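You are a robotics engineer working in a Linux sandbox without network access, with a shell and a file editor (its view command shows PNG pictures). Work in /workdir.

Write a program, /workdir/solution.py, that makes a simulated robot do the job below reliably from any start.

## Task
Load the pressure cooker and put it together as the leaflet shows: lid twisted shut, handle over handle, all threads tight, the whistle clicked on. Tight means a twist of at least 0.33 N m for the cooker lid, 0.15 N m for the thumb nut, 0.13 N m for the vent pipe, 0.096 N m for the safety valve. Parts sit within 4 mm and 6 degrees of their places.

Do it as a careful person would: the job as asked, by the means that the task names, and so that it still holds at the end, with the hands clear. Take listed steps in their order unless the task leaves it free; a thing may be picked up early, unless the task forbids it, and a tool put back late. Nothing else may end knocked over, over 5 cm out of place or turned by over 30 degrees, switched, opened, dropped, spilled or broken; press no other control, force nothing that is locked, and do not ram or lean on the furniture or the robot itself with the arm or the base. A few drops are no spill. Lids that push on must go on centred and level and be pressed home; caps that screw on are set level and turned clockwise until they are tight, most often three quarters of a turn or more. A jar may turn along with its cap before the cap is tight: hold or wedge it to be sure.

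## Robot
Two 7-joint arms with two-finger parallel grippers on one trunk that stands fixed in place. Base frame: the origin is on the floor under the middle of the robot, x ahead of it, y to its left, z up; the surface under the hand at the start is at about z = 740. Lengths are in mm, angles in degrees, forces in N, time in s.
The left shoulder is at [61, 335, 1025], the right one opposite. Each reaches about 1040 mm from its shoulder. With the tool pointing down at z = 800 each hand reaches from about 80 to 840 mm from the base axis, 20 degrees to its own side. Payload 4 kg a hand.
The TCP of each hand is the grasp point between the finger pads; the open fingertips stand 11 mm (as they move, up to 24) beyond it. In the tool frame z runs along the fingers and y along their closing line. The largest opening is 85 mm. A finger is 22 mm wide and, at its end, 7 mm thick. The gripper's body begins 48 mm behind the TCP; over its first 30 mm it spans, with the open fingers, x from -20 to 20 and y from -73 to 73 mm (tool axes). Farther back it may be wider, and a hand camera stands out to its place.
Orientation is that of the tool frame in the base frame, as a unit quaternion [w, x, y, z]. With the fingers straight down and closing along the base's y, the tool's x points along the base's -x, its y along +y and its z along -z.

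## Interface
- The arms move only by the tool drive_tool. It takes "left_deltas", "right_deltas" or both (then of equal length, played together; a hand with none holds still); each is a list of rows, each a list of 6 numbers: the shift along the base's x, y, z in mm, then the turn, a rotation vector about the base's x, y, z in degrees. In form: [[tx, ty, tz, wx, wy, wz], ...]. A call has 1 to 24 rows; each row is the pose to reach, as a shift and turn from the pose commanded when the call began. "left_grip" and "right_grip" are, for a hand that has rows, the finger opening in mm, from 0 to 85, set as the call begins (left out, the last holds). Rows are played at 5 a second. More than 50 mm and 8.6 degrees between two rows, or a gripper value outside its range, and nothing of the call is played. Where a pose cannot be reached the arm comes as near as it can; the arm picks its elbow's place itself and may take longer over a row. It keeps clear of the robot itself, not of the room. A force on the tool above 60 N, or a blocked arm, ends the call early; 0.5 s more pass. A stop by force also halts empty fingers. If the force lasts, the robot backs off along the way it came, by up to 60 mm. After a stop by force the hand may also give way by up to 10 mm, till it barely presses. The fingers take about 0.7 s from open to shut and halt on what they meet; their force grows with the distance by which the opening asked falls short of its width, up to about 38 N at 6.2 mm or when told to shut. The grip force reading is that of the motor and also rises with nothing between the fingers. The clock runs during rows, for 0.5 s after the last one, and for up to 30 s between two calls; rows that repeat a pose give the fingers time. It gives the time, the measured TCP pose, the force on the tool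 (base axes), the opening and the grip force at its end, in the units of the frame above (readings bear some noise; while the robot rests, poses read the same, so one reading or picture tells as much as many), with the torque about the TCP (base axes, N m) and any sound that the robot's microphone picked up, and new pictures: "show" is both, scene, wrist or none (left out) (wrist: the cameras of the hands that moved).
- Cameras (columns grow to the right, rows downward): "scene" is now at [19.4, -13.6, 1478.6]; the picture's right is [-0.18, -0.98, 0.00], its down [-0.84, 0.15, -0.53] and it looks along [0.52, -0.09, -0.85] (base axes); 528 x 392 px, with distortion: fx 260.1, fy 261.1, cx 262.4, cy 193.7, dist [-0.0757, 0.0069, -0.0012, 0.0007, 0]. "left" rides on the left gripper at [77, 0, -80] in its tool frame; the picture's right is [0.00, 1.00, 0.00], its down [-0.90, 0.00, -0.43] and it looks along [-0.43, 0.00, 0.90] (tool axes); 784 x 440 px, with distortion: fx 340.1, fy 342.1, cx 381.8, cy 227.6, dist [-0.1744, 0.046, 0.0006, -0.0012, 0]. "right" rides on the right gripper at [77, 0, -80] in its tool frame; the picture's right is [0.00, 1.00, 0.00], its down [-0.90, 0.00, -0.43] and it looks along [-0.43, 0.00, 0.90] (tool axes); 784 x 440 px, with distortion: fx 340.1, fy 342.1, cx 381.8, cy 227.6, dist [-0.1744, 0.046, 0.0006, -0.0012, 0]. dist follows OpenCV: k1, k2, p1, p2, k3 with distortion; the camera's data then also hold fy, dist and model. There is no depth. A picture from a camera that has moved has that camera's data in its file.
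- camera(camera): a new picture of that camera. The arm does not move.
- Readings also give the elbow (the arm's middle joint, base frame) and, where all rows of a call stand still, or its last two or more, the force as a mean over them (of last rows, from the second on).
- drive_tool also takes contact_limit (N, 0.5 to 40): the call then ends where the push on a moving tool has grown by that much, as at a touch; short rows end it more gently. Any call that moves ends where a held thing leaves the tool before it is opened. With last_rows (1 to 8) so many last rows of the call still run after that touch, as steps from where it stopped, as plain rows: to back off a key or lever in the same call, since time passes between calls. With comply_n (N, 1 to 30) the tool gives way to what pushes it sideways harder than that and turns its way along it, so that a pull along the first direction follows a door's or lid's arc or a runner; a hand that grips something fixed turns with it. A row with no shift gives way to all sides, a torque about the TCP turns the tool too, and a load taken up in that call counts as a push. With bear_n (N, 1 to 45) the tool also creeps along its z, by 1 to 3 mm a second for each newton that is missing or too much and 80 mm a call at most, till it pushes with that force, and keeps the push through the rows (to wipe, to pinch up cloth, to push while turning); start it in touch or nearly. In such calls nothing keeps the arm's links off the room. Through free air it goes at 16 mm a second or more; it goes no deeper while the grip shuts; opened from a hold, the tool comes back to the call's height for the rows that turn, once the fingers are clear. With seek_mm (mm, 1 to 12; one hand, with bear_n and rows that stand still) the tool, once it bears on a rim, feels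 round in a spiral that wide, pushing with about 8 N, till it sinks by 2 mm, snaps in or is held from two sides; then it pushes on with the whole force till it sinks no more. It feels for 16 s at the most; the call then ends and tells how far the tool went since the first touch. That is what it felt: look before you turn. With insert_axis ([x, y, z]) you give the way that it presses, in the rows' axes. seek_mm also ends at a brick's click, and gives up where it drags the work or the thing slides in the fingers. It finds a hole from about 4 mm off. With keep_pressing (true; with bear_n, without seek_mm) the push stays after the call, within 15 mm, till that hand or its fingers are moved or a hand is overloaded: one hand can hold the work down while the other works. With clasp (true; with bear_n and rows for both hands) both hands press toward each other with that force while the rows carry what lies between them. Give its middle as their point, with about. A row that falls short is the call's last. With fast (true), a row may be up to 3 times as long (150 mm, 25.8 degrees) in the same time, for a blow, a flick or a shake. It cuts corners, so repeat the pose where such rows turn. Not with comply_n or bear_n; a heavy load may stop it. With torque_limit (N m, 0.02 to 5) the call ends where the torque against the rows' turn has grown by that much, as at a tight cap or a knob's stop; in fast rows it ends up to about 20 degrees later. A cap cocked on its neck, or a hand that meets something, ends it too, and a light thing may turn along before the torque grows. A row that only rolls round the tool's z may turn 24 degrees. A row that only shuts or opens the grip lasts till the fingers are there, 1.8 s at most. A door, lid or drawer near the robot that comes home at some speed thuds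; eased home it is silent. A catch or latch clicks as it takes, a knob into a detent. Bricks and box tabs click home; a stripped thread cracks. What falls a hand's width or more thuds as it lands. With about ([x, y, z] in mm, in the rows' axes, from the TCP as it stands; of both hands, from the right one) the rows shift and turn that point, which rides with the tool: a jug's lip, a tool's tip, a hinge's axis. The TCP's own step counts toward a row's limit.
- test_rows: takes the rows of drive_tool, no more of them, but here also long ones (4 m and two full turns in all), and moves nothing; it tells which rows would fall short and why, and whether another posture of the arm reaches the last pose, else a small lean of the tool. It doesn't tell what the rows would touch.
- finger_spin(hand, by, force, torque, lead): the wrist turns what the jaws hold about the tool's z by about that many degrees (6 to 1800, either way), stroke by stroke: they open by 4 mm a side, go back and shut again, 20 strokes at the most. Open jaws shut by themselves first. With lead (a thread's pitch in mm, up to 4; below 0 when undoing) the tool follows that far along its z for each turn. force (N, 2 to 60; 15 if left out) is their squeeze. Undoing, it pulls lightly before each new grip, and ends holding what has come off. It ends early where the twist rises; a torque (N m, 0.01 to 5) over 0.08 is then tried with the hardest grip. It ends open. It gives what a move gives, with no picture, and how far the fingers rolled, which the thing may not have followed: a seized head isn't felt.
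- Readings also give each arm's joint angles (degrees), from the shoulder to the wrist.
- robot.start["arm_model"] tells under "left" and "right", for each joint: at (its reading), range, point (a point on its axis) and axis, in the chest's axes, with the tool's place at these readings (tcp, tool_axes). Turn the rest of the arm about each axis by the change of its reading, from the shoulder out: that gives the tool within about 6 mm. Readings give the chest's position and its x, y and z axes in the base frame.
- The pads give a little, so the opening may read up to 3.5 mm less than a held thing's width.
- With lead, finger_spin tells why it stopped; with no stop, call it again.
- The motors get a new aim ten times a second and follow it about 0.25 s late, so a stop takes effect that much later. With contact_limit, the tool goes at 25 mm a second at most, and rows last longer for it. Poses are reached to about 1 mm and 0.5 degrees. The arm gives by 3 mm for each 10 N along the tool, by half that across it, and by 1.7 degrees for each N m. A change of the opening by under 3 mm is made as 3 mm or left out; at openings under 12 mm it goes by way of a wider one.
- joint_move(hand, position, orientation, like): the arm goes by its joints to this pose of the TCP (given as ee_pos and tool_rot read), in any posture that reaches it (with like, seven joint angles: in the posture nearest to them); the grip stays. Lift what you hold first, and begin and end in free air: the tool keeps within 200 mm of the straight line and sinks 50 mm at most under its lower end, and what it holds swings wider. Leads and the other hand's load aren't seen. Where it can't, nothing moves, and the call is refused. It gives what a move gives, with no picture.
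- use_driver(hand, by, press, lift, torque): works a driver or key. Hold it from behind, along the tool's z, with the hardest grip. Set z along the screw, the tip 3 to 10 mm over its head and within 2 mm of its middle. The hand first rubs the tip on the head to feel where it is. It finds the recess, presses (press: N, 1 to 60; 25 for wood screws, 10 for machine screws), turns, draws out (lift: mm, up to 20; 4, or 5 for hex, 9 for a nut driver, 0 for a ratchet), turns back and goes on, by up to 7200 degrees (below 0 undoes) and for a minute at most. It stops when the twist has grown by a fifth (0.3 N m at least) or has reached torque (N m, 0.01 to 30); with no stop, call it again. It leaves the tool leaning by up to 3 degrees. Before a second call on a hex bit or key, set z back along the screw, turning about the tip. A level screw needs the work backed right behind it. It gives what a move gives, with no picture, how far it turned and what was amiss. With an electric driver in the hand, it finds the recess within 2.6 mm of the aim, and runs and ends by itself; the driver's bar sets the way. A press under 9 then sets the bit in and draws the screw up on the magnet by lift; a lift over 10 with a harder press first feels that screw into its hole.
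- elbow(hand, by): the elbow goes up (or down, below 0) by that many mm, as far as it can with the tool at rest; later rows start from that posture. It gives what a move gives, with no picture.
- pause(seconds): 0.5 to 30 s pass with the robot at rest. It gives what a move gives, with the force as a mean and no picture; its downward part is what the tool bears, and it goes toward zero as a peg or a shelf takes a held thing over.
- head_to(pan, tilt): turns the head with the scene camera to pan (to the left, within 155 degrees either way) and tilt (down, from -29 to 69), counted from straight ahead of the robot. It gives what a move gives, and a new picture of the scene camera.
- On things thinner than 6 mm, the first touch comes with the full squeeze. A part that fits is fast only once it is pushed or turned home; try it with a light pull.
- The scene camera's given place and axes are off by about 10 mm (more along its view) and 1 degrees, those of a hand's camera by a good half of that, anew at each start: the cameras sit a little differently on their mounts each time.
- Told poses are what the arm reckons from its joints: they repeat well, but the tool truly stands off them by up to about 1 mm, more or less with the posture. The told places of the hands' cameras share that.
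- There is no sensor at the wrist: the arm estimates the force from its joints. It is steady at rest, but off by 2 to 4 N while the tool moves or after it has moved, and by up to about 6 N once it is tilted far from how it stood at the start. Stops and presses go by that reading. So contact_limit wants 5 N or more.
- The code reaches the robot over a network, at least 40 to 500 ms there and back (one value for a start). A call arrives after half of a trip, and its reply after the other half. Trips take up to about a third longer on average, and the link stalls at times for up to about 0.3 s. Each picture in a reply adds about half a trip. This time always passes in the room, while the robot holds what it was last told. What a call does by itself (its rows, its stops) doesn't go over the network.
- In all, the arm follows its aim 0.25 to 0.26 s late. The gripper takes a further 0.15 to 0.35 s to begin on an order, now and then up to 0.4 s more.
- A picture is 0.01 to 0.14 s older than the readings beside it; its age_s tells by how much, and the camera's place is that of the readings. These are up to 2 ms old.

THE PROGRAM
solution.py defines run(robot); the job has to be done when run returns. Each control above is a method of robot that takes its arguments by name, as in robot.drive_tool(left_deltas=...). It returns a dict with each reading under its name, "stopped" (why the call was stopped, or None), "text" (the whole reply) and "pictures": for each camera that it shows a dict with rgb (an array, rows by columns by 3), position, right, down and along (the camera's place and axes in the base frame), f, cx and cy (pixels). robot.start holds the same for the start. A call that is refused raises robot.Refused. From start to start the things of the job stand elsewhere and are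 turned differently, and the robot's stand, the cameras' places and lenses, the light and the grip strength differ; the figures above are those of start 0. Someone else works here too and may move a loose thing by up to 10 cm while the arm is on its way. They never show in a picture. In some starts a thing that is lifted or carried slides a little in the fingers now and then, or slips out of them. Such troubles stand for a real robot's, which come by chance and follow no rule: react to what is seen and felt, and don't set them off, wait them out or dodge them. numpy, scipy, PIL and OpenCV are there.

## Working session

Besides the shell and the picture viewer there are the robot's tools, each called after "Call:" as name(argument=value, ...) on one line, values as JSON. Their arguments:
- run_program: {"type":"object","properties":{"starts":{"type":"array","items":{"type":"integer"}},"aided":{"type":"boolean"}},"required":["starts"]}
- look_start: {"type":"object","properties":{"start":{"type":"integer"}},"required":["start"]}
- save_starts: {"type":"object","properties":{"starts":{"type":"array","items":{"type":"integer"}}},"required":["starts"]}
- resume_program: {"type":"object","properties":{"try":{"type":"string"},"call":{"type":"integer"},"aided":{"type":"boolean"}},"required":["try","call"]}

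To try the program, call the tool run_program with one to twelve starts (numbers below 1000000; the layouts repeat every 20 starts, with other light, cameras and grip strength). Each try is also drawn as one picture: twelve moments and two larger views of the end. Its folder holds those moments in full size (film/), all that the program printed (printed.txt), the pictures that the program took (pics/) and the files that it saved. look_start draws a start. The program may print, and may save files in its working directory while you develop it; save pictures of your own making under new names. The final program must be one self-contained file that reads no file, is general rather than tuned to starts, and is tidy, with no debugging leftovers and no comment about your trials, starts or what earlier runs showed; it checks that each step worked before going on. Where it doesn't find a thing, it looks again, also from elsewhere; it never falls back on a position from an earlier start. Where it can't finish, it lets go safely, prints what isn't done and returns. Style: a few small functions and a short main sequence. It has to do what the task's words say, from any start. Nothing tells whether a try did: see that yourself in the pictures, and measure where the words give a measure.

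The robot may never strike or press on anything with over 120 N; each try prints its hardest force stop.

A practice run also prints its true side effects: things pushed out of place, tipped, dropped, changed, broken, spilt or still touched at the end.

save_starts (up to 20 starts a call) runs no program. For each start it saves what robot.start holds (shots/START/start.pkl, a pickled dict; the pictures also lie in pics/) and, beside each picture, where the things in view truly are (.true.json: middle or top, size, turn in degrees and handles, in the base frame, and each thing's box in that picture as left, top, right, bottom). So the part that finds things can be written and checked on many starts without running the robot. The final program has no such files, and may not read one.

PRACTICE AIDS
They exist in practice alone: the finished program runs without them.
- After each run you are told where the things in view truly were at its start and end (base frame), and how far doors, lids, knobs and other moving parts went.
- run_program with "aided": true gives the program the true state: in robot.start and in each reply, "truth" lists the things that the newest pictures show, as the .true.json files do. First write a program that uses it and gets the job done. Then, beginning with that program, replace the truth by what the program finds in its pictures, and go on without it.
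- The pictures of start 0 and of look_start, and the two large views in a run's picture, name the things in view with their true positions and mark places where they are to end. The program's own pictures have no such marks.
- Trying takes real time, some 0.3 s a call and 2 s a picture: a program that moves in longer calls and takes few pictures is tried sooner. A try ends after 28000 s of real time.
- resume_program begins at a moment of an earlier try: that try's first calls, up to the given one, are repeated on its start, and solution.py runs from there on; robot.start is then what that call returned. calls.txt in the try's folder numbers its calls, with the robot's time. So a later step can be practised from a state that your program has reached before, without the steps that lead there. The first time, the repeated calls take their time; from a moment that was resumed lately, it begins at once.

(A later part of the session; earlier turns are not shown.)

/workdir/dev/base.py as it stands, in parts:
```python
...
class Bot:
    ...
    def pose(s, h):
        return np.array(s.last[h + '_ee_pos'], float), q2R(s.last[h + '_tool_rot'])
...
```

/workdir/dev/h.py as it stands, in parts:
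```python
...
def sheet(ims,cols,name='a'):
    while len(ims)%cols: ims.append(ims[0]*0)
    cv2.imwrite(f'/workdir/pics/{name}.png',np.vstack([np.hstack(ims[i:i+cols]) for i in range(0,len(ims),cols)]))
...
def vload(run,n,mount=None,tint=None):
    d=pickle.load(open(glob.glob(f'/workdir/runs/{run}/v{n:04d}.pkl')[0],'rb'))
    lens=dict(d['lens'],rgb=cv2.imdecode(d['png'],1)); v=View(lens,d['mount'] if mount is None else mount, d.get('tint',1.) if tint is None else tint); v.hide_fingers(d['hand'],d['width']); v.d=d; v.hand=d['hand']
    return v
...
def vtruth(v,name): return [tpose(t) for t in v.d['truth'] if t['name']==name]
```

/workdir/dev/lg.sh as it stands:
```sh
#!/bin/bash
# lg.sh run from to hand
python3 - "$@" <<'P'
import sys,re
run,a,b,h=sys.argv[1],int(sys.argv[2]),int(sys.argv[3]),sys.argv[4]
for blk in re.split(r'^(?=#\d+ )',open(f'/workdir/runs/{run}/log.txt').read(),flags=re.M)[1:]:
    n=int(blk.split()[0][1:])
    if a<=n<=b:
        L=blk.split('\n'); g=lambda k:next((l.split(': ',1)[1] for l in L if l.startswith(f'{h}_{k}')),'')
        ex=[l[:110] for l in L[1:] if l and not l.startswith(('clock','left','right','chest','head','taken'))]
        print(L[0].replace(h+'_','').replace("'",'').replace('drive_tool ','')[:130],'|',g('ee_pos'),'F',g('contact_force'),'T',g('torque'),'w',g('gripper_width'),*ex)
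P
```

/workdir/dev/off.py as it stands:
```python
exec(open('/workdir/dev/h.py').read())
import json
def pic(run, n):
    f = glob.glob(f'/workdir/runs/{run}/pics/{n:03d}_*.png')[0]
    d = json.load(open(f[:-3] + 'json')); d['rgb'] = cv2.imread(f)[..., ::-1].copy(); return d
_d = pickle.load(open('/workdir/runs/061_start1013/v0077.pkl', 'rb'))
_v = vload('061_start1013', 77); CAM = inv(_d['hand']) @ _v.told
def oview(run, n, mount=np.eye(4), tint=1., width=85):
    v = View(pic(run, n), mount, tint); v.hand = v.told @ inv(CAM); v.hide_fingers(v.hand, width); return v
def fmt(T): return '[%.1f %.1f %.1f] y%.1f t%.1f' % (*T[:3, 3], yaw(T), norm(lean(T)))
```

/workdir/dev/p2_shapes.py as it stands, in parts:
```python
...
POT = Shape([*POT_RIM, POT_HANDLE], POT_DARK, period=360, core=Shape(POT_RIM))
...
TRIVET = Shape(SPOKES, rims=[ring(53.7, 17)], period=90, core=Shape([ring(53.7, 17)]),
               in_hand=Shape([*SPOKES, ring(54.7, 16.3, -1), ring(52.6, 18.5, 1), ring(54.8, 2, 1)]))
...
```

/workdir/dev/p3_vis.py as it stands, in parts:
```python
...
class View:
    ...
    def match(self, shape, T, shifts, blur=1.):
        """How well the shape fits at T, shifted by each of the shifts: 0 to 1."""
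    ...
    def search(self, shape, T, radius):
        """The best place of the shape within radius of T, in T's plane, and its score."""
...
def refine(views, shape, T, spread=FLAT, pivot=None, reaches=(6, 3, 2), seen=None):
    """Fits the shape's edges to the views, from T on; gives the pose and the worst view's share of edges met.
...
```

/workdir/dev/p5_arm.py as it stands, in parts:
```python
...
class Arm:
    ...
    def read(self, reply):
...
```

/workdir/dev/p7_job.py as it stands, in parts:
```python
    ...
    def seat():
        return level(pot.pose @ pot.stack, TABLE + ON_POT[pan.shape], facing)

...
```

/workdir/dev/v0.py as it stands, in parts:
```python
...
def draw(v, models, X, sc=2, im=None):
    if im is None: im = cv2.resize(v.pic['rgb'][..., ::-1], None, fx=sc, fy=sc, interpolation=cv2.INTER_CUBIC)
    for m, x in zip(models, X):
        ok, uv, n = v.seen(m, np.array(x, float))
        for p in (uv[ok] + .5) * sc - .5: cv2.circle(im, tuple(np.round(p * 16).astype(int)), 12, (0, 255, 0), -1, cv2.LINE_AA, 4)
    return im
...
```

```bash
cd /workdir/dev; ./lg.sh 064_start340 135 138 right | cut -c 1-250; ./lg.sh 064_start354 107 109 right | cut -c 1-250;  ./lg.sh 064_start352 149 151 right | cut -c 1-250; ./lg.sh 064_start352 233 238 right | cut -c 1-250; cat > o2.py <<'EOF'
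exec(open('off.py').read())
ims = []
for run, n in (('064_start354', 73), ('064_start340', 59), ('064_start351', 73), ('064_start352', 73), ('064_start352', 89), ('064_start340', 75)):
    v = vload(run, n); P = refine([v], POT, vtruth(v, 'pressure cooker')[0], (5, 5, .02, .02, .02, 1))[0]; seat = P @ pose(z=4)
    tr = vtruth(v, 'ring trivet'); print(run, n, tr and (tr[0] - P)[:3, 3])
    items = []
    for rad in (6, 22):
        best, score = v.search(TRIVET, seat, rad)
        T, met = refine([v], TRIVET, best, TRIVET.loose); print('  ', rad, '%.2f' % score, (best - seat)[:2, 3], '->', fmt(inv(seat) @ T), '%.2f' % met, '%.2f' % v.match(TRIVET, T, np.zeros((1, 3)))[0])
    T, met = refine([v], TRIVET, seat, TRIVET.loose); print('   nominal', fmt(inv(seat) @ T), '%.2f' % met, '%.2f' % v.match(TRIVET, T, np.zeros((1, 3)))[0])
    ims.append(draw(v, [], 3, (seat[:3, 3], (500, 450)), False))
sheet(ims, 3)
EOF
python3 o2.py
```

```text
#135 {deltas: ([-0.9, 46.6, -123.7, 0.0, 0.0, -57.3], 11), grip: 18.0} | [385.5, -47.4, 899.2] F [0.4, 0.0, 1.0] T [0.08, 0.06, -0.04] w 17.6
#136 {contact_limit: 8, deltas: ([-3.0, -0.0, -55.2, 6.6, 4.5, 0.0], 8)} | [382.3, -48.6, 850.2] F [2.0, -0.4, 1.3] T [-0.22, 0.28, 0.25] w 17.6 stopped in row 8 (right hand): the force on the tool changed by as much as was asked; the commanded pose 
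#137 {deltas: ([0.0, 0.0, 40.0, -0.0, -0.0, 0.0], 2)} | [382.5, -47.7, 891.0] F [2.1, 0.9, -1.2] T [-0.06, 0.22, -0.04] w 17.6
#138 {deltas: ([0.0, 0.0, 99.8, -7.3, -5.0, -0.0], 4)} | [382.1, -48.4, 990.3] F [0.7, 1.0, -1.0] T [-0.15, 0.24, -0.04] w 17.6
#107 {deltas: ([104.7, -45.0, -123.7, 0.0, 0.0, -45.7], 9), grip: 18.0} | [591.3, 59.3, 899.9] F [1.0, -1.2, 0.3] T [0.27, 0.11, -0.03] w 18.2
#108 {contact_limit: 8, deltas: ([-0.4, 3.3, -90.4, -18.0, -15.8, 0.0], 13)} | [591.9, 61.3, 884.9] F [0.9, -1.2, 1.5] T [0.23, 0.09, 0.18] w 18.2 stopped in row 4 (right hand): the force on the tool changed by as much as was asked; the commanded pos
#109 {deltas: ([0.0, 0.0, 40.0, 0.0, 0.0, 0.0], 2)} | [591.3, 59.9, 924.8] F [1.4, -1.1, 0.0] T [0.29, 0.21, 0.13] w 18.2
#149 {deltas: ([-7.4, 46.7, -123.7, 0.0, 0.0, -72.3], 13), grip: 18.0} | [530.9, 64.4, 898.9] F [0.8, -0.2, -2.6] T [-0.03, -0.02, 0.01] w 18.3
#150 {contact_limit: 8, deltas: ([-0.7, 2.0, -56.2, 6.5, 4.6, -0.0], 8)} | [531.6, 66.5, 848.8] F [1.4, 0.6, -2.4] T [-0.15, 0.17, 0.05] w 18.3 stopped in row 8 (right hand): the force on the tool changed by as much as was asked; the commanded pose n
#151 {deltas: ([0.0, 0.0, 40.0, -0.0, -0.0, -0.0], 2)} | [530.1, 66.4, 888.7] F [0.8, 1.0, -3.2] T [-0.06, 0.1, 0.05] w 18.3
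#233 {deltas: ([-7.3, 47.2, -123.6, 0.0, 0.0, -72.3], 13), grip: 18.0} | [531.0, 65.2, 900.5] F [1.9, 1.7, 0.1] T [-0.26, 0.18, -0.01] w 17.7
#234 {contact_limit: 8, deltas: ([-0.7, 1.8, -55.8, 6.5, 4.6, 0.0], 8)} | [531.2, 67.1, 849.4] F [-1.3, -0.2, 4.5] T [-0.08, -0.08, 0.03] w 17.7
#235 {deltas: ([0.0, 0.0, 0.0, -0.0, -0.0, -0.0], 1), grip: 0.0} | [531.0, 67.0, 846.4] F [-0.7, -0.5, 1.8] T [-0.17, -0.26, 0.0] w 6.5
#236 {deltas: ([-1.7, 4.5, 94.6, -7.0, -4.6, -0.3], 10)} | [528.8, 71.3, 939.2] F [-0.2, 0.8, -4.6] T [0.04, -0.07, -0.11] w 4.3
#237 camera {camera: right} |  F  T  w 
#238 {deltas: ([0.0, 0.0, 40.0, 0.0, -0.0, 0.0], 2)} | [528.5, 71.3, 979.7] F [0.1, 0.9, -3.0] T [-0.01, 0.03, -0.06] w 4.3
064_start354 73 [-4.  -4.6  3. ]
   6 0.63 [0.9 2.5] -> [0.2 1.0 -2.5] y0.7 t0.3 0.43 0.60
   22 0.68 [-4.3 -8.4] -> [-2.0 -8.1 2.0] y5.4 t0.9 0.64 0.69
   nominal [-1.1 0.3 -0.9] y2.6 t1.3 0.37 0.59
064_start340 59 [10.  -1.9  3. ]
   6 0.65 [ 4.8 -1.6] -> [10.3 -1.8 3.4] y-4.7 t3.2 0.96 0.96
   22 0.92 [10.3 -2.3] -> [10.3 -1.8 3.4] y-4.7 t3.3 0.96 0.95
   nominal [2.4 0.3 9.8] y-4.8 t1.1 0.62 0.65
064_start351 73 [-7.   9.7  2. ]
   6 0.64 [2.8 4.6] -> [-0.7 7.9 7.5] y-9.1 t2.6 0.58 0.70
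   22 0.76 [-8.7  8.5] -> [-9.3 8.3 2.3] y-9.4 t4.7 0.83 0.74
   nominal [-2.3 3.0 2.6] y0.2 t2.3 0.43 0.57
064_start352 73 [-4.3  7.1  3. ]
   6 0.70 [-1.   4.7] -> [-2.3 8.0 2.9] y-25.9 t3.0 0.75 0.72
   22 0.77 [-5.   6.9] -> [-2.4 8.0 2.8] y-25.9 t3.1 0.75 0.72
   nominal [1.0 1.2 7.0] y-1.9 t2.3 0.43 0.47
064_start352 89 [ 1.8 -1.1  4. ]
   6 0.72 [0.3 0.6] -> [-0.2 -0.9 -1.0] y-27.0 t2.5 0.86 0.69
   22 0.71 [-0.3 -0.7] -> [-0.1 -1.0 -1.0] y-27.1 t2.1 0.85 0.69
   nominal [-0.9 0.8 -6.3] y-8.6 t6.3 0.49 0.48
064_start340 75 [-0.   0.2  4. ]
   6 0.70 [-1.7  0.4] -> [-1.1 -0.3 -0.7] y-4.5 t1.3 0.81 0.67
   22 0.70 [-0.6  1.6] -> [-1.0 -0.3 -0.6] y-4.5 t1.2 0.81 0.67
   nominal [-1.1 -0.3 -0.7] y-4.4 t1.2 0.81 0.66
```

View /workdir/pics/a.png

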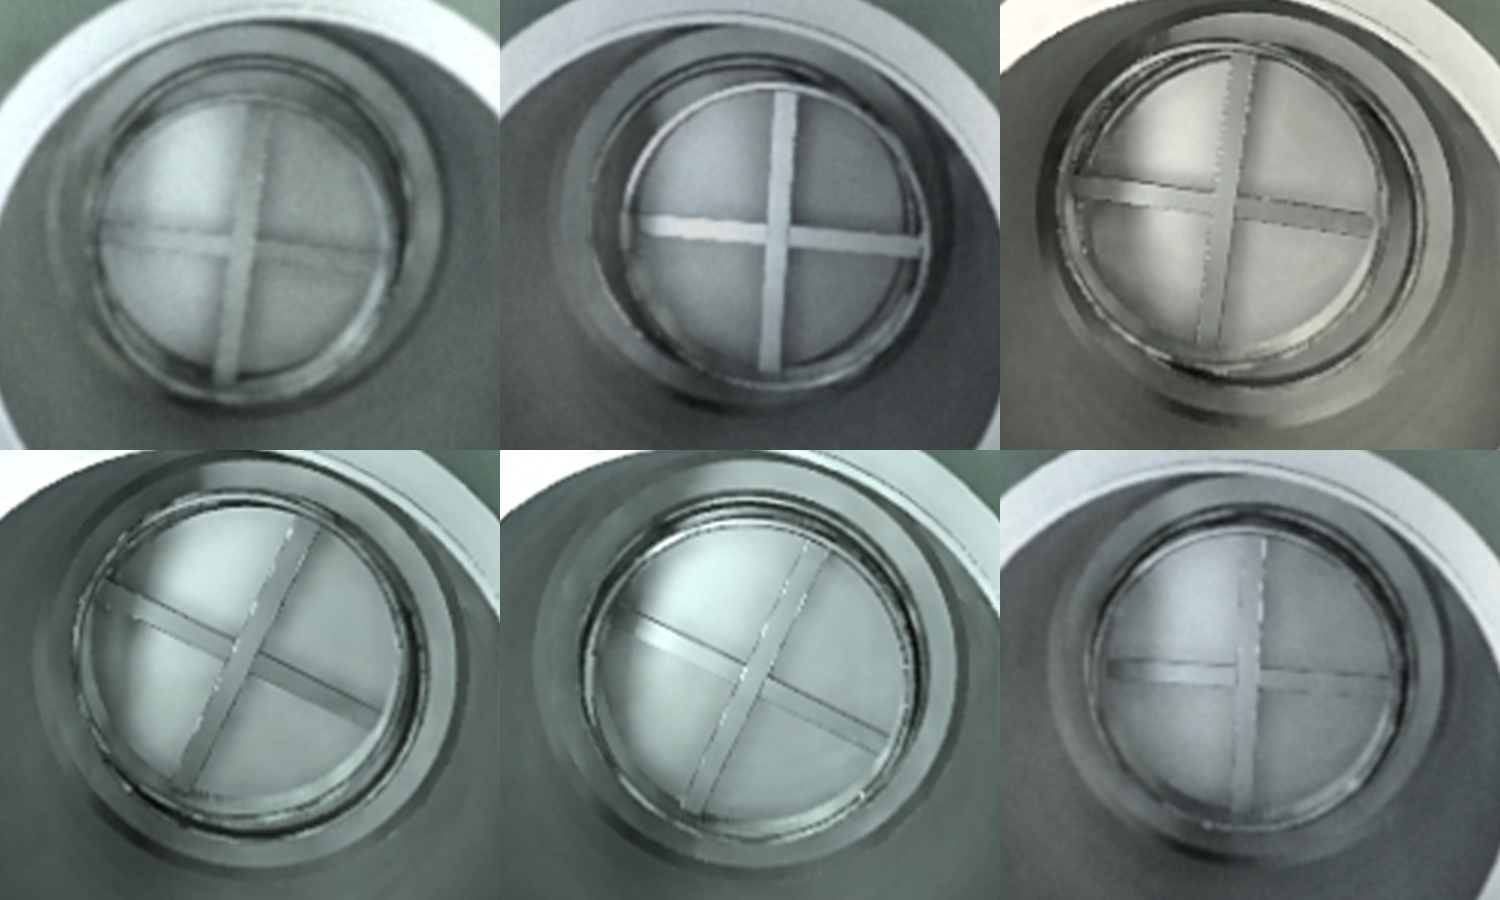

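```bash
cd /workdir/dev; ls; wc -l p?.py; cat p7.py
```

```text
arm0.py
b.sh
ba.py
ba2.py
bak026
bak029
bak034
bak041
bak042
bak043
bak049
bak056
bak058
bak060
base.py
body_lid.py
body_w.py
c1.py
c2.py
cal1013.pkl
d0.py
d1.py
d2.py
dbg.py
dev.txt
dig.sh
dims.py
e1.py
e10.py
e11.py
e12.py
e13.py
e2.py
e3.py
e4.py
e5.py
e6.py
e7.py
e8.py
e9.py
final.py
final_060.py
h.py
lay.py
lay2.py
lg.sh
lint.py
m1.py
m2.py
m3.py
m4.py
m5.py
m6.py
m_left0.pkl
m_left12.pkl
m_left18.pkl
m_left19.pkl
m_left6.pkl
m_left7.pkl
m_right0.pkl
m_right12.pkl
m_right18.pkl
m_right19.pkl
m_right6.pkl
m_right7.pkl
mk.sh
mkprac.py
mont.py
mount_left0.pkl
mount_left18.pkl
mount_left19.pkl
mount_left6.pkl
mount_left7.pkl
mount_right0.pkl
mount_right19.pkl
mount_right6.pkl
o1.py
o2.py
off.py
p1_geo.py
p2_old.py
p2_shapes.py
p3_old.py
p3_vis.py
p4_cal.py
p5_arm.py
p6_find.py
p7_job.py
prac.py
prac_depth.py
prac_load.py
prac_off.py
prac_stop.py
s1.py
s2.py
sub.py
sum.sh
t1.py
t2.py
t3.py
t4.py
t5.py
t6.py
u1.py
u2.py
u3.py
u4.py
u5.py
u6.py
u7.py
u8.py
v0.py
white.pkl
x1.py
x2.py
x3.py
y1.py
y2.py
y3.py
y4.py
y5.py
y6.py
y7.py
y8.py
y9.py
z1.py
z10.py
z11.py
z12.py
z13.py
z2.py
z3.py
z4.py
z5.py
z6.py
z7.py
z8.py
z9.pywc: 'p?.py': No such file or directory
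cat: p7.py: No such file or directory
```

```bash
cd /workdir/dev; wc -l p[1-7]_*.py; cat p7_job.py
```

```text
   74 p1_geo.py
   76 p2_old.py
  129 p2_shapes.py
  163 p3_old.py
  197 p3_vis.py
   35 p4_cal.py
  156 p5_arm.py
  224 p6_find.py
  445 p7_job.py
 1499 total


# ---------------------------------------------------------------- the steps

def track(views, pot):
    T, met = refine(views, pot.shape, pot.pose, (5, 5, .02, .02, .02, 1), reaches=(10, 5, 3, 2))
    if met < .4:
        raise Trouble('the pot is not where it was')
    pot.pose = T


def carry(arm, seat, facing=None):
    """The hand's pose that has the held part at seat; a round part is turned so that the hand has this yaw."""
    return (seat if facing is None else level(seat, facing=facing + yaw(arm.held))) @ inv(arm.held)


def align(arm, place, *shifts):
    """Looks at the pot from each shift of the hand's pose place(), fixing both it and the held part."""
    views = []
    for shift in shifts:
        goal = place()
        views.append(arm.look(arm.within_reach(pose(*level(goal)[:3, :3] @ shift) @ goal)))
        track(views, arm.pot)


def inspect(arm, part, seat, slant=6):
    """Checks that the part sits at seat on the pot, and gives where it does."""
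    pot, spread = arm.pot, part.shape.loose if 20 < part.shape.size < 88 else FLAT
    for aside in (0, -.6, .6):
        view = close_look(arm, pot, aside)
        track([view], pot)
        best, score = view.search(part.shape, pot.pose @ seat, 22 if aside and part.shape in ON_POT else 6)
        T, met = max((refine([view], part.shape, start, spread) for start in (best, pot.pose @ seat)), key=lambda fit: fit[1])
        found, seen = inv(pot.pose) @ T, met > .4 and (score > .45 or part.shape.size > 20)
        if seen and apart(found, seat) < 4 and abs((found - seat)[2, 3]) < 5 and norm(lean(found)) < slant:
            return found
    part.pose = T if seen else None
    raise Trouble(f'the {part.name} does not sit right')


def draw_over(arm, trivet):
    """Draws the trivet to the middle of the pot, with the shut fingertips on the inside of its ring."""
    def fingertips(out, up=0):
        return middle @ pose(-out, 0, 16 + up, ry=12) @ pose(11, 0, FINGERTIP)

    middle = level(arm.pot.pose, facing=heading((trivet.pose - arm.pot.pose)[:2, 3]))
    start = 45 - apart(trivet.pose, middle)
    arm.travel(arm.within_reach(fingertips(start, 140)), grip=0)
    arm.go(fingertips(start, 15), fingertips(start), step=10, contact_limit=6)
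    arm.move(fingertips(52.5), step=2, contact_limit=8)
    arm.move(fingertips(45), arm.within_reach(fingertips(45, 140)), step=25)


def take_out(arm, pan):
    """Lifts a pan out of the pot again, leaning in at the side that has more room."""
    facing = arm.easy_yaw(pan.pose)
    side = np.sign((inv(level(pan.pose, facing=facing)) @ arm.pot.pose)[1, 3])
    rim = apply(pan.pose @ pose(rz=facing - yaw(pan.pose)), [0, side * 53.5, 42])
    grip = pose(*rim, rz=facing) @ pose(rx=side * (24 if pan.shape is DAL else 8)) @ pose(z=11)
    arm.travel(level(pan.pose, 900, facing) @ pose(0, side * 53.5), grip=18)
    arm.go(pose(z=25) @ grip, grip, step=8, swing=3, contact_limit=8)
    arm.grip(0)
    arm.part, arm.held, pan.pose = pan, pose(0, -side * 53.5, -54), pan.home
    arm.go(pose(z=25) @ grip, carry(arm, level(arm.pot.pose, 890), facing), step=10, swing=3)
    arm.look()


def check_load(arm, pan):
    """Checks a pan that lies in the pot; one that does not sit right is drawn over or taken out for another try."""
    try:
        arm.pot.stack = pose(*.7 * inspect(arm, pan, pose(z=ON_POT[pan.shape]), slant=4)[:2, 3])
    except Trouble:
        if pan.pose is not None:
            (draw_over if pan.shape is TRIVET else take_out)(arm, pan)
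        raise


def load(arm, pan, tilt, short, slide):
    """Lowers a pan into the pot, leaning the hand so that its body clears the wall.

    The low edge of its foot dips in short of its place, and slides over before it is set down.
    """
    def seat():
        return level(pot.pose @ pot.stack, TABLE + ON_POT[pan.shape], facing)

    def leaning(angle):
        return seat() @ pose(0, 51) @ pose(rx=-angle) @ pose(0, -51)

    pot, facing = arm.pot, arm.easy_yaw(arm.pot.pose)
    align(arm, lambda: carry(arm, level(seat(), 880), facing), (40, 30, 30), (0, 0, 0))
    if arm.held[2, 3] + pan.grips[0][2, 3] < -8 or norm(lean(arm.held)) > 6:
        raise Trouble(f'the {pan.name} has slid in the fingers')
    hand, inward = inv(arm.held @ pose(rz=-yaw(arm.held))), seat()[:2, 1]
    above = pose(*-short * inward, 8) @ leaning(tilt) @ hand
    arm.go(level(seat(), 900 - hand[2, 3]) @ hand, step=20, contact_limit=8)
    arm.go(above, step=10, swing=3, contact_limit=8)
    arm.settle(above)
    arm.go(pose(z=-4.5) @ arm.aim, pose(*slide * inward, -5) @ arm.aim, step=1.5)
    arm.lower(6, force=5)
    arm.grip(13)
    if pan.shape is DAL:
        for k in (.33, .67, 1):
            rim = apply(leaning(tilt * (1 - k)), [0, -56, 42])
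            arm.move(pose(*rim, rz=facing) @ pose(rx=-tilt - k * 12) @ pose(0, 6, 16), step=4, swing=2, contact_limit=8)
    arm.move(arm.aim @ pose(z=30), step=15)
    arm.move(level(seat(), 960), step=30)
    check_load(arm, pan)


def lay(arm, part):
    """Lays the cover or the gasket down level."""
    def place(z=880):
        return carry(arm, level(pot.pose @ offset, z), facing)

    pot, facing, height = arm.pot, arm.easy_yaw(arm.pot.pose), ON_POT[part.shape]
    offset = pot.stack if part.shape is COVER else np.eye(4)
    align(arm, place, (35, 30 + arm.held[1, 3] / 2, 35))
    arm.look(place())
    arm.settle(place(TABLE + height + 10))
    arm.lower(14, force=5)
    arm.grip(part.width + 10)
    arm.rise(80)
    if part.shape is GASKET:
        pot.shape = SEALED_POT
    inspect(arm, part, pose(z=height))


def set_lid(arm, lid):
    """Sets the lid on, turned back from the pot's handle so that its lugs pass the flange."""
    pot, seat = arm.pot, pose(z=.8, rz=LID_OPEN) @ LID_SEAT
    view = arm.look(pose(z=25) @ carry(arm, pot.pose @ seat))
    T, met = refine([view], HANDLE_END, pot.pose, (5, 5, .02, .02, .02, .02))
    log('  handle check', (T - pot.pose)[:3, 3], met)
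    if met < .4 or apart(T, pot.pose) > 4:
        raise Trouble('the pot is not where it was')
    arm.settle(pose(z=17) @ carry(arm, pot.pose @ seat))
    arm.lower(22, step=2.5)
    if (arm.pose @ arm.held - pot.pose @ seat)[2, 3] > 3:
        raise Trouble('the lid does not go down')
    arm.grip(lid.opening)
    arm.rise(50)
    pot.pose, pot.shape = pot.pose @ pose(rz=LID_OPEN), SHUT_POT


def pot_heading(arm):
    """Finds the lid, and gives the heading of the pot's own handle under it."""
    views = [locate(arm, arm.pot), close_look(arm, arm.pot, .6)]
    T = arm.pot.pose @ pose(rz=best_turn(views, HANDLE_END, arm.pot.pose, range(-55, 21)))
    return yaw(refine(views, HANDLE_END, T, (.02, .02, .02, .02, .02, 3))[0])


def take_lid(arm, grip):
    goal = arm.pot.pose @ LID_SEAT @ grip
    arm.travel(pose(z=40) @ goal, grip=43)
    arm.go(goal, step=5, contact_limit=8)
    arm.grip(0)


def turn_lid(arm, angle):
    """Turns the lid clockwise by its bracket, bearing down on it."""
    pot, grip = arm.pot, pose(79, 0, 44, rz=180)
    take_lid(arm, grip)
    arm.drive([pot.pose @ pose(rz=-a) @ LID_SEAT @ grip for a in np.r_[0, 0, np.linspace(0, angle, 16)]], bear_n=22)
    pot.pose = level(arm.pose @ inv(grip), TABLE)
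    log('  torque', arm.robot.last[arm.name + '_torque'][2] + np.cross((arm.pose - pot.pose)[:3, 3], arm.force)[2] / 1000)
    arm.grip(43)
    arm.rise(60)


def reseat_lid(arm, lid):
    take_lid(arm, pose(z=1) @ lid.grips[0])
    arm.rise(12)
    arm.lower(17)
    arm.grip(43)
    arm.rise(50)


def shut_lid(arm, lid):
    """Twists until the pot turns along; pressed onto the table, it takes well over the lid's tight twist to do so.

    A lid that runs past the pot's handle has caught late: it is turned back and seated anew.
    """
    after = pot_heading(arm)
    for _ in range(5):
        before = after
        turn_lid(arm, max(0, wrap(yaw(arm.pot.pose) - before)) + 6)
        after = pot_heading(arm)
        offset = wrap(yaw(arm.pot.pose) - after)
        log('shut', before, after, yaw(arm.pot.pose), [(t['name'], t['yaw']) for t in arm.robot.truth if 'cooker' in t['name']])
        if offset < -3.5:
            turn_lid(arm, offset - LID_OPEN)
            reseat_lid(arm, lid)
            after = pot_heading(arm)
        elif offset < 4 and wrap(before - after) > 2.5:
            return
    raise Failure('the lid is not shut tight')


MISSES = [(0, 0), *((s * x, s * y) for x, y in ((.9, 0), (.5, .8), (-.5, .8), (1.8, 0), (1.4, .9), (-1.4, .9), (0, 1.7), (2.6, 0))
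                    for s in (1, -1))]


def slip_on(arm, seat, top, depth):
    """Lowers the held part onto a stud whose top stands so high over seat, and feels round until it sinks by depth.

    The camera cannot tell whether a small part has slid up or down in the fingers, so that is felt on the stud first.
    """
    def place():
        return carry(arm, pot.pose @ seat, None if arm.part.shape is HANDLE else yaw(pot.pose) + side_on(arm, pot.pose))

    def touch(x, y):
        arm.settle(pose(z=top + 4.5) @ place() @ pose(x, y))
        arm.lower(top + 7.5, step=1.5)
        log('  slip', (x, y), 'gap %.1f' % (arm.pose - place())[2, 3], arm.force, (inv(place()) @ arm.pose)[:3, 3])
        return (arm.pose - place())[2, 3]

    pot, slid = arm.pot, 0
    if arm.part.shape is HANDLE:
        align(arm, place, (apply(inv(place()) @ pot.pose, [70, 0, 0])[0] + 35, 55, 70))
        arm.look(pose(z=top + 6) @ place())
    else:
        align(arm, place, (0, 0, top + 30), (0, 0, top + 5))
        slid = touch(0, 4.5) - top
        arm.rise(3)
    if abs(slid) > 1.3:
        arm.held, slid = pose(z=-slid) @ arm.held, 0
        arm.look()
    for miss in MISSES:
        if touch(*miss) < top + slid - depth:
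            return
        arm.rise(3)
    raise Trouble(f'the {arm.part.name} does not go onto its stud')


def mount_handle(arm, handle):
    """Sets the handle on its studs; if it lies too aslant in the hand for that, it is first laid flat at the free place."""
    def strain(place):
        hand = place @ inv(arm.held)
        return abs(wrap(yaw(hand) - arm.easy_yaw(hand))) + 20 * max(0, arm.overreach(hand) + 5)

    if norm(lean(arm.held)) > 2.5 and arm.overreach(pose(z=28) @ carry(arm, arm.pot.pose @ HANDLE_SEAT)) > -3:
        put_down(arm, min((level(arm.free, TRAY, a) @ pose(-12) for a in range(0, 360, 20)), key=strain))
        fetch(arm, handle)
    slip_on(arm, HANDLE_SEAT, 23, 18)
    arm.grip(42)
    arm.rise(50)
    arm.pot.shape = HANDLED_POT
    inspect(arm, handle, HANDLE_SEAT)


def drop_washer(arm, washer, seat):
    slip_on(arm, seat, 13.3, 3)
    arm.grip(33)
    arm.rise(40)
    inspect(arm, washer, seat)


def screw(arm, part, seat, torque):
    """Runs the part down its thread with a light grip, then tightens it with a hard one; if it binds early, it is undone.

    After each spin the hand is set back to the height that the part has come down to.
    """
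    def spin(by, force, torque):
        reply = arm.read(arm.robot.finger_spin(hand=arm.name, by=by, force=force, torque=torque, lead=PITCH if by > 0 else -PITCH))
        log('  spin', by, force, torque, reply['fingers rolled'], (reply['stopped'] or '')[-30:], fmt(arm.pose), arm.joints[[2, 6]])
        if 'nothing' in (reply['stopped'] or ''):
            raise Trouble(f'the {part.name} has come off')
        turns.append(float(reply['fingers rolled']) / 360)
        if by > 0:
            arm.move(level(arm.pose, max(low, high - PITCH * sum(turns))))
        return 'torque' in (reply['stopped'] or '')

    top, depth, thread = (10.3, 2.1, 4.7) if part.shape is NUT else (10.2, 3.5, 2.2)
    slip_on(arm, seat, top, depth)
    arm.part, turns, high, low = None, [], arm.pose[2, 3], carry(arm, arm.pot.pose @ seat)[2, 3]
    tight = any(spin(1800, 10, .06) and any(spin(12, 60, torque) for _ in range(3)) for _ in range(8))
    log('  screwed', tight, 'turns %.1f' % sum(turns))
    if not tight or sum(turns) < thread:
        for _ in range(4):
            spin(-1800, 30, 1)
            if arm.width < part.width + 3:
                arm.part = part
                raise Trouble(f'the {part.name} did not run down its thread')
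        raise Failure(f'the {part.name} is stuck on its thread')
    arm.grip(38)
    arm.park()


def press(arm, force):
    """Pushes down step by step until a snap is heard or the force is reached."""
    for _ in range(force // 2):
        if 'snap' not in arm.heard and arm.force[2] < force:
            arm.move(pose(z=-2) @ arm.aim)
            log('  press', fmt(arm.pose), arm.force)


def click_on(arm, whistle):
    """Pushes the whistle on; if that takes more than the grip bears, it is pressed home under the shut fingertips."""
    seat = LID_SEAT @ pose(z=57.3)
    arm.heard = ''
    slip_on(arm, seat, 17.8, 8)
    press(arm, 16)
    arm.grip(38)
    arm.rise(40)
    if 'snap' not in arm.heard:
        arm.grip(0)
        arm.lower(40)
        press(arm, 48)
        arm.rise(40)
    inspect(arm, whistle, seat)
    if 'snap' not in arm.heard:
        raise Failure('the whistle has not clicked')


def withdraw(arm):
    """Backs off, and puts back what the hand still holds."""
    arm.rise(40)
    if arm.part:
        put_down(arm, arm.part.pose)


def find_pot(arm, part):
    """Finds the pot anew; a lid that has fallen onto it is first taken back."""
    if part.shape is LID and part.pose is not None and part.pose[2, 3] > TRAY + 50:
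        fetch(arm, part)
        put_down(arm, part.home)
    locate(arm, arm.pot)


def fit(arm, part, step, *details):
    """Picks the part and does its step. After trouble it tries anew, if need be with the other arm."""
    for attempt in range(8):
        try:
            arm.other.park()
            if attempt:
                withdraw(arm)
                arm.park()
            if attempt or step is set_lid:
                find_pot(arm, part)
            if step is load and part.pose is not None and apart(part.pose, arm.pot.pose) < 90:
                check_load(arm, part)
            else:
                fetch(arm, part)
                step(arm, part, *details)
            arm.things.remove(part)
            return
        except Trouble as trouble:
            print(trouble)
            part.looks = [part.upright, *FALLEN[part.upright]] if part.upright in FALLEN else []
            arm = arm.other if isinstance(trouble, Elsewhere) else arm
    raise Failure(f'the {part.name} could not be put in place')


CALIBRATION = (-100, 320, 0, 0), (-90, 210, .35, -15), (-30, 200, -.3, 10), (30, 300, 0, -20), (90, 210, .3, 0), (100, 320, -.4, 10)


def get_bearings(arm):
    """Finds the pot with the head's camera and calibrates the hand's camera on it."""
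    for tilt in (55, 48, 62):
        view = View(arm.robot.head_to(pan=0, tilt=tilt)['pictures']['scene'], np.eye(4))
        T = view.search(POT, pose(500, 0, TABLE), 300)[0]
        top = T @ pose(z=125)
        views = [arm.look(arm.vantage(top, distance, arm.easy_yaw(top) + arm.side * turn, aside, pitch), grip=85)
                 for turn, distance, aside, pitch in CALIBRATION]
        mount, T, met = calibrate(views, T)
        if met > .4:
            arm.mount, arm.tint, arm.pot.pose = mount, steel_tint(views, T), level(T, TABLE)
            return
        arm.park()
    raise Trouble('the pot is not to be seen')


def bring_near(left, right):
    """Drags the empty pot by its rim until each hand can reach its places over the lid."""
    pot = left.pot
    for _ in range(4):
        goal = pot.pose
        for arm, place in 2 * ((left, pose(116, -12, 225)), (right, pose(z=255))):
            goal = arm.within_reach(goal @ place) @ inv(place)
        if apart(goal, pot.pose) < 8:
            return
        way = heading((inv(pot.pose) @ goal)[:3, 3])
        pot.grips = [pose(rz=way) @ pose(81, 0, 141.5, rz=a) for a in (-90, 90)]
        try:
            pick(left, pot)
            left.move(pose(*(goal - pot.pose)[:2, 3]) @ left.aim, step=6)
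            pot.pose = level(left.pose @ left.held, TABLE)
        except Trouble as trouble:
            print(trouble)
        left.grip(pot.opening)
        left.rise(50)
        locate(left, pot)
    raise Trouble('the pot is out of reach')


def run(robot):
    pot = Part('pot', POT, 30, 12, [], TABLE)
    pot.stack = np.eye(4)
    trivet = Part('trivet', TRIVET, 20, 3.6, around(90, -53.5, 30, 45))
    dal = Part('dal pan', DAL, 20, 4.3, around(15, -53.5, 54))
    rice = Part('rice pan', RICE, 20, 4.3, around(15, -53.5, 54))
    cover = Part('cover', COVER, 40, 21.6, around(15, 0, 36))
    gasket = Part('gasket', GASKET, 24, 8.8, around(90, -82.6, 24, 45), 752)
    lid = Part('lid', LID, 44, 29, [pose(z=52, rz=225)])
    handle = Part('handle', HANDLE, 45, 28.1, [pose(12, 0, 25.5, rz=a) for a in (0, 180)], 752)
    nuts = [Part('thumb nut', NUT, 38, 24, around(15, 0, 26.3)) for _ in range(2)]
    washers = [Part('washer', WASHER, 38, 23.8, around(180, 0, 19, 90), 752) for _ in range(2)]
    valve = Part('safety valve', VALVE, 36, 21, around(60, 0, 26.3))
    vent = Part('vent pipe', VENT, 36, 21, around(60, 0, 26.3))
    whistle = Part('whistle', WHISTLE, 38, 26, around(15, 0, 31))
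    lefts, rights = [cover, lid, *washers, *nuts, valve, handle], [dal, gasket, rice, trivet, whistle, vent]
    things = lefts + rights
    left, right = Arm(robot, 'left', pot, things), Arm(robot, 'right', pot, things)
    left.other, right.other = right, left
    try:
        left.park()
        right.park()
        get_bearings(left)
        find_tray(left, lefts)
        bring_near(left, right)
        left.park()
        get_bearings(right)
        find_tray(right, rights)
        fit(right, trivet, load, 22, 2.5, 2.2)
        fit(right, dal, load, 14, 2.5, 3.6)
        fit(right, rice, load, 2, .9, 0)
        fit(left, cover, lay)
        fit(right, gasket, lay)
        fit(left, lid, set_lid)
        shut_lid(left, lid)
        left.free, right.free = level(lid.home, TRAY, 110), level(trivet.home, TRAY, -110)
        fit(left, handle, mount_handle)
        fit(left, nuts[0], screw, LID_SEAT @ pose(54, 0, 43), .22)
        fit(left, nuts[1], screw, LID_SEAT @ pose(104, 0, 43), .22)
        fit(left, washers[0], drop_washer, LID_SEAT @ pose(0, 0, 39))
        fit(left, washers[1], drop_washer, LID_SEAT @ pose(*BOSS, 28.5))
        fit(left, valve, screw, LID_SEAT @ pose(*BOSS, 31.5), .14)
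        fit(right, vent, screw, LID_SEAT @ pose(0, 0, 42), .19)
        fit(right, whistle, click_on)
    except (Failure, robot.Refused) as failure:
        print(f'Stopped, as {failure}. Not done:', ', '.join(thing.name for thing in things))
    for arm in left, right:
        for leave in withdraw, Arm.park:
            with suppress(Failure, robot.Refused):
                leave(arm)
```

```bash
cd /workdir/dev; cat p5_arm.py; cat prac_off.py; cat b.sh
```

```text
# ---------------------------------------------------------------- moving

def clash(hand, opening, points):
    """How deep the hand reaches into things that stand up to these points; below zero, it is clear of them."""
    x, y, z = apply(inv(hand), points).T
    boxes = (-11, 11, opening / 2 + 8, -FINGERTIP), (-19, 19, opening / 2 + 27, 15), (-40, 40, 75, 45), (-100, 65, 45, 75)
    return max(np.min([x - x0, x1 - x, half - abs(y), z - low], 0).max() for x0, x1, half, low in boxes)


class Arm:
    def __init__(self, robot, name, pot, things):
        self.robot, self.name, self.pot, self.things = robot, name, pot, things
        self.side = 1 if name == 'left' else -1
        self.shoulder = np.array([61., 335. * self.side, 1025.])
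        self.mount, self.tint, self.heard = np.eye(4), 1., ''
        self.other = self.tray = self.free = self.part = self.held = None
        self.read(robot.start)

    def read(self, reply):
        def get(key):
            return np.array(reply[f'{self.name}_{key}'], float)

        self.pose = pose(*get('ee_pos'))
        self.pose[:3, :3] = Rotation.from_quat(np.roll(get('tool_rot'), -1)).as_matrix() @ FLIP
        self.aim, self.width, self.joints = self.pose, float(get('gripper_width')), get('joint angles')
        self.force = get('contact_force')
        self.heard += ' '.join(line for line in reply['text'].split('\n') if line.startswith('heard'))
        return reply

    def bearing(self, T):
        return heading(T[:3, 3] - self.shoulder)

    def easy_yaw(self, T):
        """The yaw at T that puts the wrist in the middle of its range."""
        return self.bearing(T) + 180

    def overreach(self, T):
        return norm(apply(T, [0, 0, WRIST]) - self.shoulder) - REACH

    def within_reach(self, T):
        back = pose(rz=self.bearing(T))[:3, 0] * -3
        for _ in range(100):
            if self.overreach(T) < -4:
                break
            T = pose(*back) @ T
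        return T

    def drive(self, path, grip=None, **options):
        """Plays one row for each pose; tells whether they were played to their end."""
        aim = self.aim
        options[self.name + '_deltas'] = [[*(T - aim)[:3, 3].tolist(), *rotvec(T[:3, :3] @ aim[:3, :3].T).tolist()] for T in path]
        if grip is not None:
            options[self.name + '_grip'] = float(grip)
        reply = self.read(self.robot.drive_tool(**options))
        whole = not reply['stopped'] and 'short by' not in reply['text']
        if whole and norm((path[-1] - self.pose)[:3, 3]) < 4:
            self.aim = path[-1]
        if self.part and (self.width < self.part.width - 3 or 'left the tool' in reply['text']):
            part, self.part = self.part, None
            if part.shape in ON_POT and apart(self.pose @ self.held, self.pot.pose) < 90:
                part.pose = level(self.pose @ self.held, TABLE + ON_POT[part.shape])
            raise Trouble(f'the {part.name} slipped from the fingers')
        return whole

    def move(self, *goals, step=45., swing=8., rest=0, **options):
        """Goes in straight lines through the goals, turning the way that the wrist allows."""
        path, start, roll = [], self.aim, self.joints[6]
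        for goal in goals:
            spin = wrap(yaw(goal) - yaw(start))
            roll -= self.side * (spin - wrap(self.bearing(goal) - self.bearing(start)))
            if abs(roll) > 190:
                spin, roll = spin + 360 * self.side * np.sign(roll), wrap(roll)
            way, tilt = (goal - start)[:3, 3], lean(goal) - lean(start)
            rows = int(np.ceil(max(1, norm(way) / step, np.hypot(spin, norm(tilt)) / swing)))
            path += [pose(*start[:3, 3] + t * way, *lean(start) + t * tilt) @ pose(rz=yaw(start) + t * spin)
                     for t in np.arange(1, rows + 1) / rows]
            start = goal
        path += [start] * rest
        return all(self.drive(path[i:i + 24], **options) for i in range(0, len(path), 24))

    def go(self, *goals, **options):
        if not self.move(*goals, **options):
            raise Trouble(f'the {self.name} arm did not get where it was sent')

    def fouls(self, T, opening=85, margin=8):
        """Whether the hand would come too near the pot at T."""
        return self.pot.pose is not None and clash(T, opening, apply(self.pot.pose, self.pot.shape.edges[:, :3])) > -margin

    def travel(self, goal, **options):
        """Goes up, across and down; over everything if the way is long or leads past the pot."""
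        def raised(T):
            return self.within_reach(pose(z=max(0, height - T[2, 3])) @ T)

        height, way = min(TRAVEL, max(self.aim[2, 3], goal[2, 3])), apart(self.aim, goal)
        if way > 150 or (way > 20 and not self.part and any(self.fouls(level(T, height), margin=25) for T in (self.aim, goal))):
            height = TRAVEL
        stops = [raised(T) for T in (self.aim, goal) if T[2, 3] < height - 1]
        self.go(*stops, goal, step=30 if self.part else 45, rest=1, **options)

    def settle(self, goal):
        """Goes to the goal and takes out what the arm falls short by."""
        self.travel(goal)
        for _ in range(2):
            if norm((goal - self.pose)[:3, 3]) > .25:
                self.go(pose(*(goal - self.pose)[:3, 3]) @ self.aim)

    def rise(self, by, **options):
        return self.move(self.within_reach(pose(z=by) @ self.aim), step=25, **options)

    def lower(self, by, force=6, step=2.):
        """Goes down until it touches, by so much at most."""
        return not self.move(pose(z=-by) @ self.aim, step=step, contact_limit=force)

    def grip(self, opening):
        if opening:
            self.part = None
        self.move(self.aim, grip=opening)
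        return self.width

    def park(self):
        """Goes out of the way, and back to an easy posture."""
        goal = pose(400, 400 * self.side, 1080, rz=120 * self.side)
        if apart(self.aim, goal) < 3 and abs((self.aim - goal)[2, 3]) < 3:
            return
        if self.aim[2, 3] < TRAVEL:
            self.move(self.within_reach(level(self.aim, TRAVEL)), step=25)
        if self.joints[6] < 0 or abs(self.joints[2]) > 45 or not self.move(goal):
            turn = np.roll(Rotation.from_matrix(goal[:3, :3] @ FLIP).as_quat(), 1)
            with suppress(self.robot.Refused):
                self.read(self.robot.joint_move(hand=self.name, position=goal[:3, 3].tolist(), orientation=turn.tolist(),
                                                like=[-10, 12, 0, 85, 0, 85, 50]))
            self.move(goal)

    def vantage(self, target, distance, facing=None, aside=0., pitch=0.):
        """A pose from which the camera has the target well in view."""
        facing = self.easy_yaw(target) if facing is None else facing
        out = pose(rz=self.bearing(target))[:3, 1]
        sight = np.array([.3, aside, -.95])
        back = pose(rz=facing) @ pose(ry=-pitch) @ pose(*-distance * sight / norm(sight) - CAMERA)
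        for away in range(0, 41, 4):
            T = pose(*target[:3, 3], *-away * out) @ back
            if self.overreach(T) < -8:
                break
        return self.within_reach(T)

    def look(self, place=None, **options):
        """Takes a picture, from place if one is given, and measures anew how a held part lies in the hand."""
        if place is not None:
            self.travel(place, **options)
        view = View(self.robot.camera(camera=self.name)['pictures'][self.name], self.mount, self.tint)
        view.hide_fingers(self.pose, self.width)
        if self.part:
            self.held = refit(view, self.part.shape.in_hand, self.pose, self.held)
            view.hide_shape(self.part.shape, self.pose @ self.held, 5)
        return view

_fit2, _load, _check = fit, load, check_load
RNG = {}
def load(arm, pan, *a):
    rng = RNG.setdefault('r', np.random.default_rng(int(np.asarray(arm.robot.start['pictures']['scene']['rgb']).sum())))
    if pan.name in RNG: return _load(arm, pan, *a)
    RNG[pan.name] = 1
    ang, d = rng.uniform(0, 2 * np.pi), rng.uniform(5, 10)
    if pan.shape is TRIVET:
        facing = arm.easy_yaw(arm.pot.pose); d = rng.uniform(3, 16)
        log('inject drop', d, np.degrees(ang))
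        arm.travel(carry(arm, pose(d * np.cos(ang), d * np.sin(ang)) @ level(arm.pot.pose, 875), facing))
        arm.grip(20); arm.part = pan; arm.grip(0)
    log('inject', d, np.degrees(ang))
    RNG['stack'] = arm.pot.stack
    arm.pot.stack = pose(d * np.cos(ang), d * np.sin(ang)) @ arm.pot.stack
    try: _load(arm, pan, *a)
    finally:
        if 'stack' in RNG: arm.pot.stack = RNG.pop('stack')
def check_load(arm, pan):
    if 'stack' in RNG: arm.pot.stack = RNG.pop('stack')
    _check(arm, pan)
for _n in ('draw_over', 'take_out'):
    def _w(arm, pan, f=globals()[_n], n=_n):
        log('  %s #%d' % (n, G['r'].n), (pan.pose - arm.pot.pose)[:3, 3], vs(pan)); f(arm, pan); log('  done', arm.width, arm.held is not None and fmt(arm.held))
    globals()[_n] = _w
def fit(arm, part, *a):
    if part.name == 'gasket': raise Failure('practice ends here')
    _fit2(arm, part, *a)
#!/bin/bash
cd /workdir/dev; ./mk.sh p1_geo.py p2_shapes.py p3_vis.py p4_cal.py p5_arm.py p6_find.py p7_job.py d0.py d2.py "$@"; cd /tmp; python3 -c "exec(open('/workdir/solution.py').read())"; python3 -m pyflakes /workdir/solution.py 2>/dev/null | grep -v redefinition | head
```

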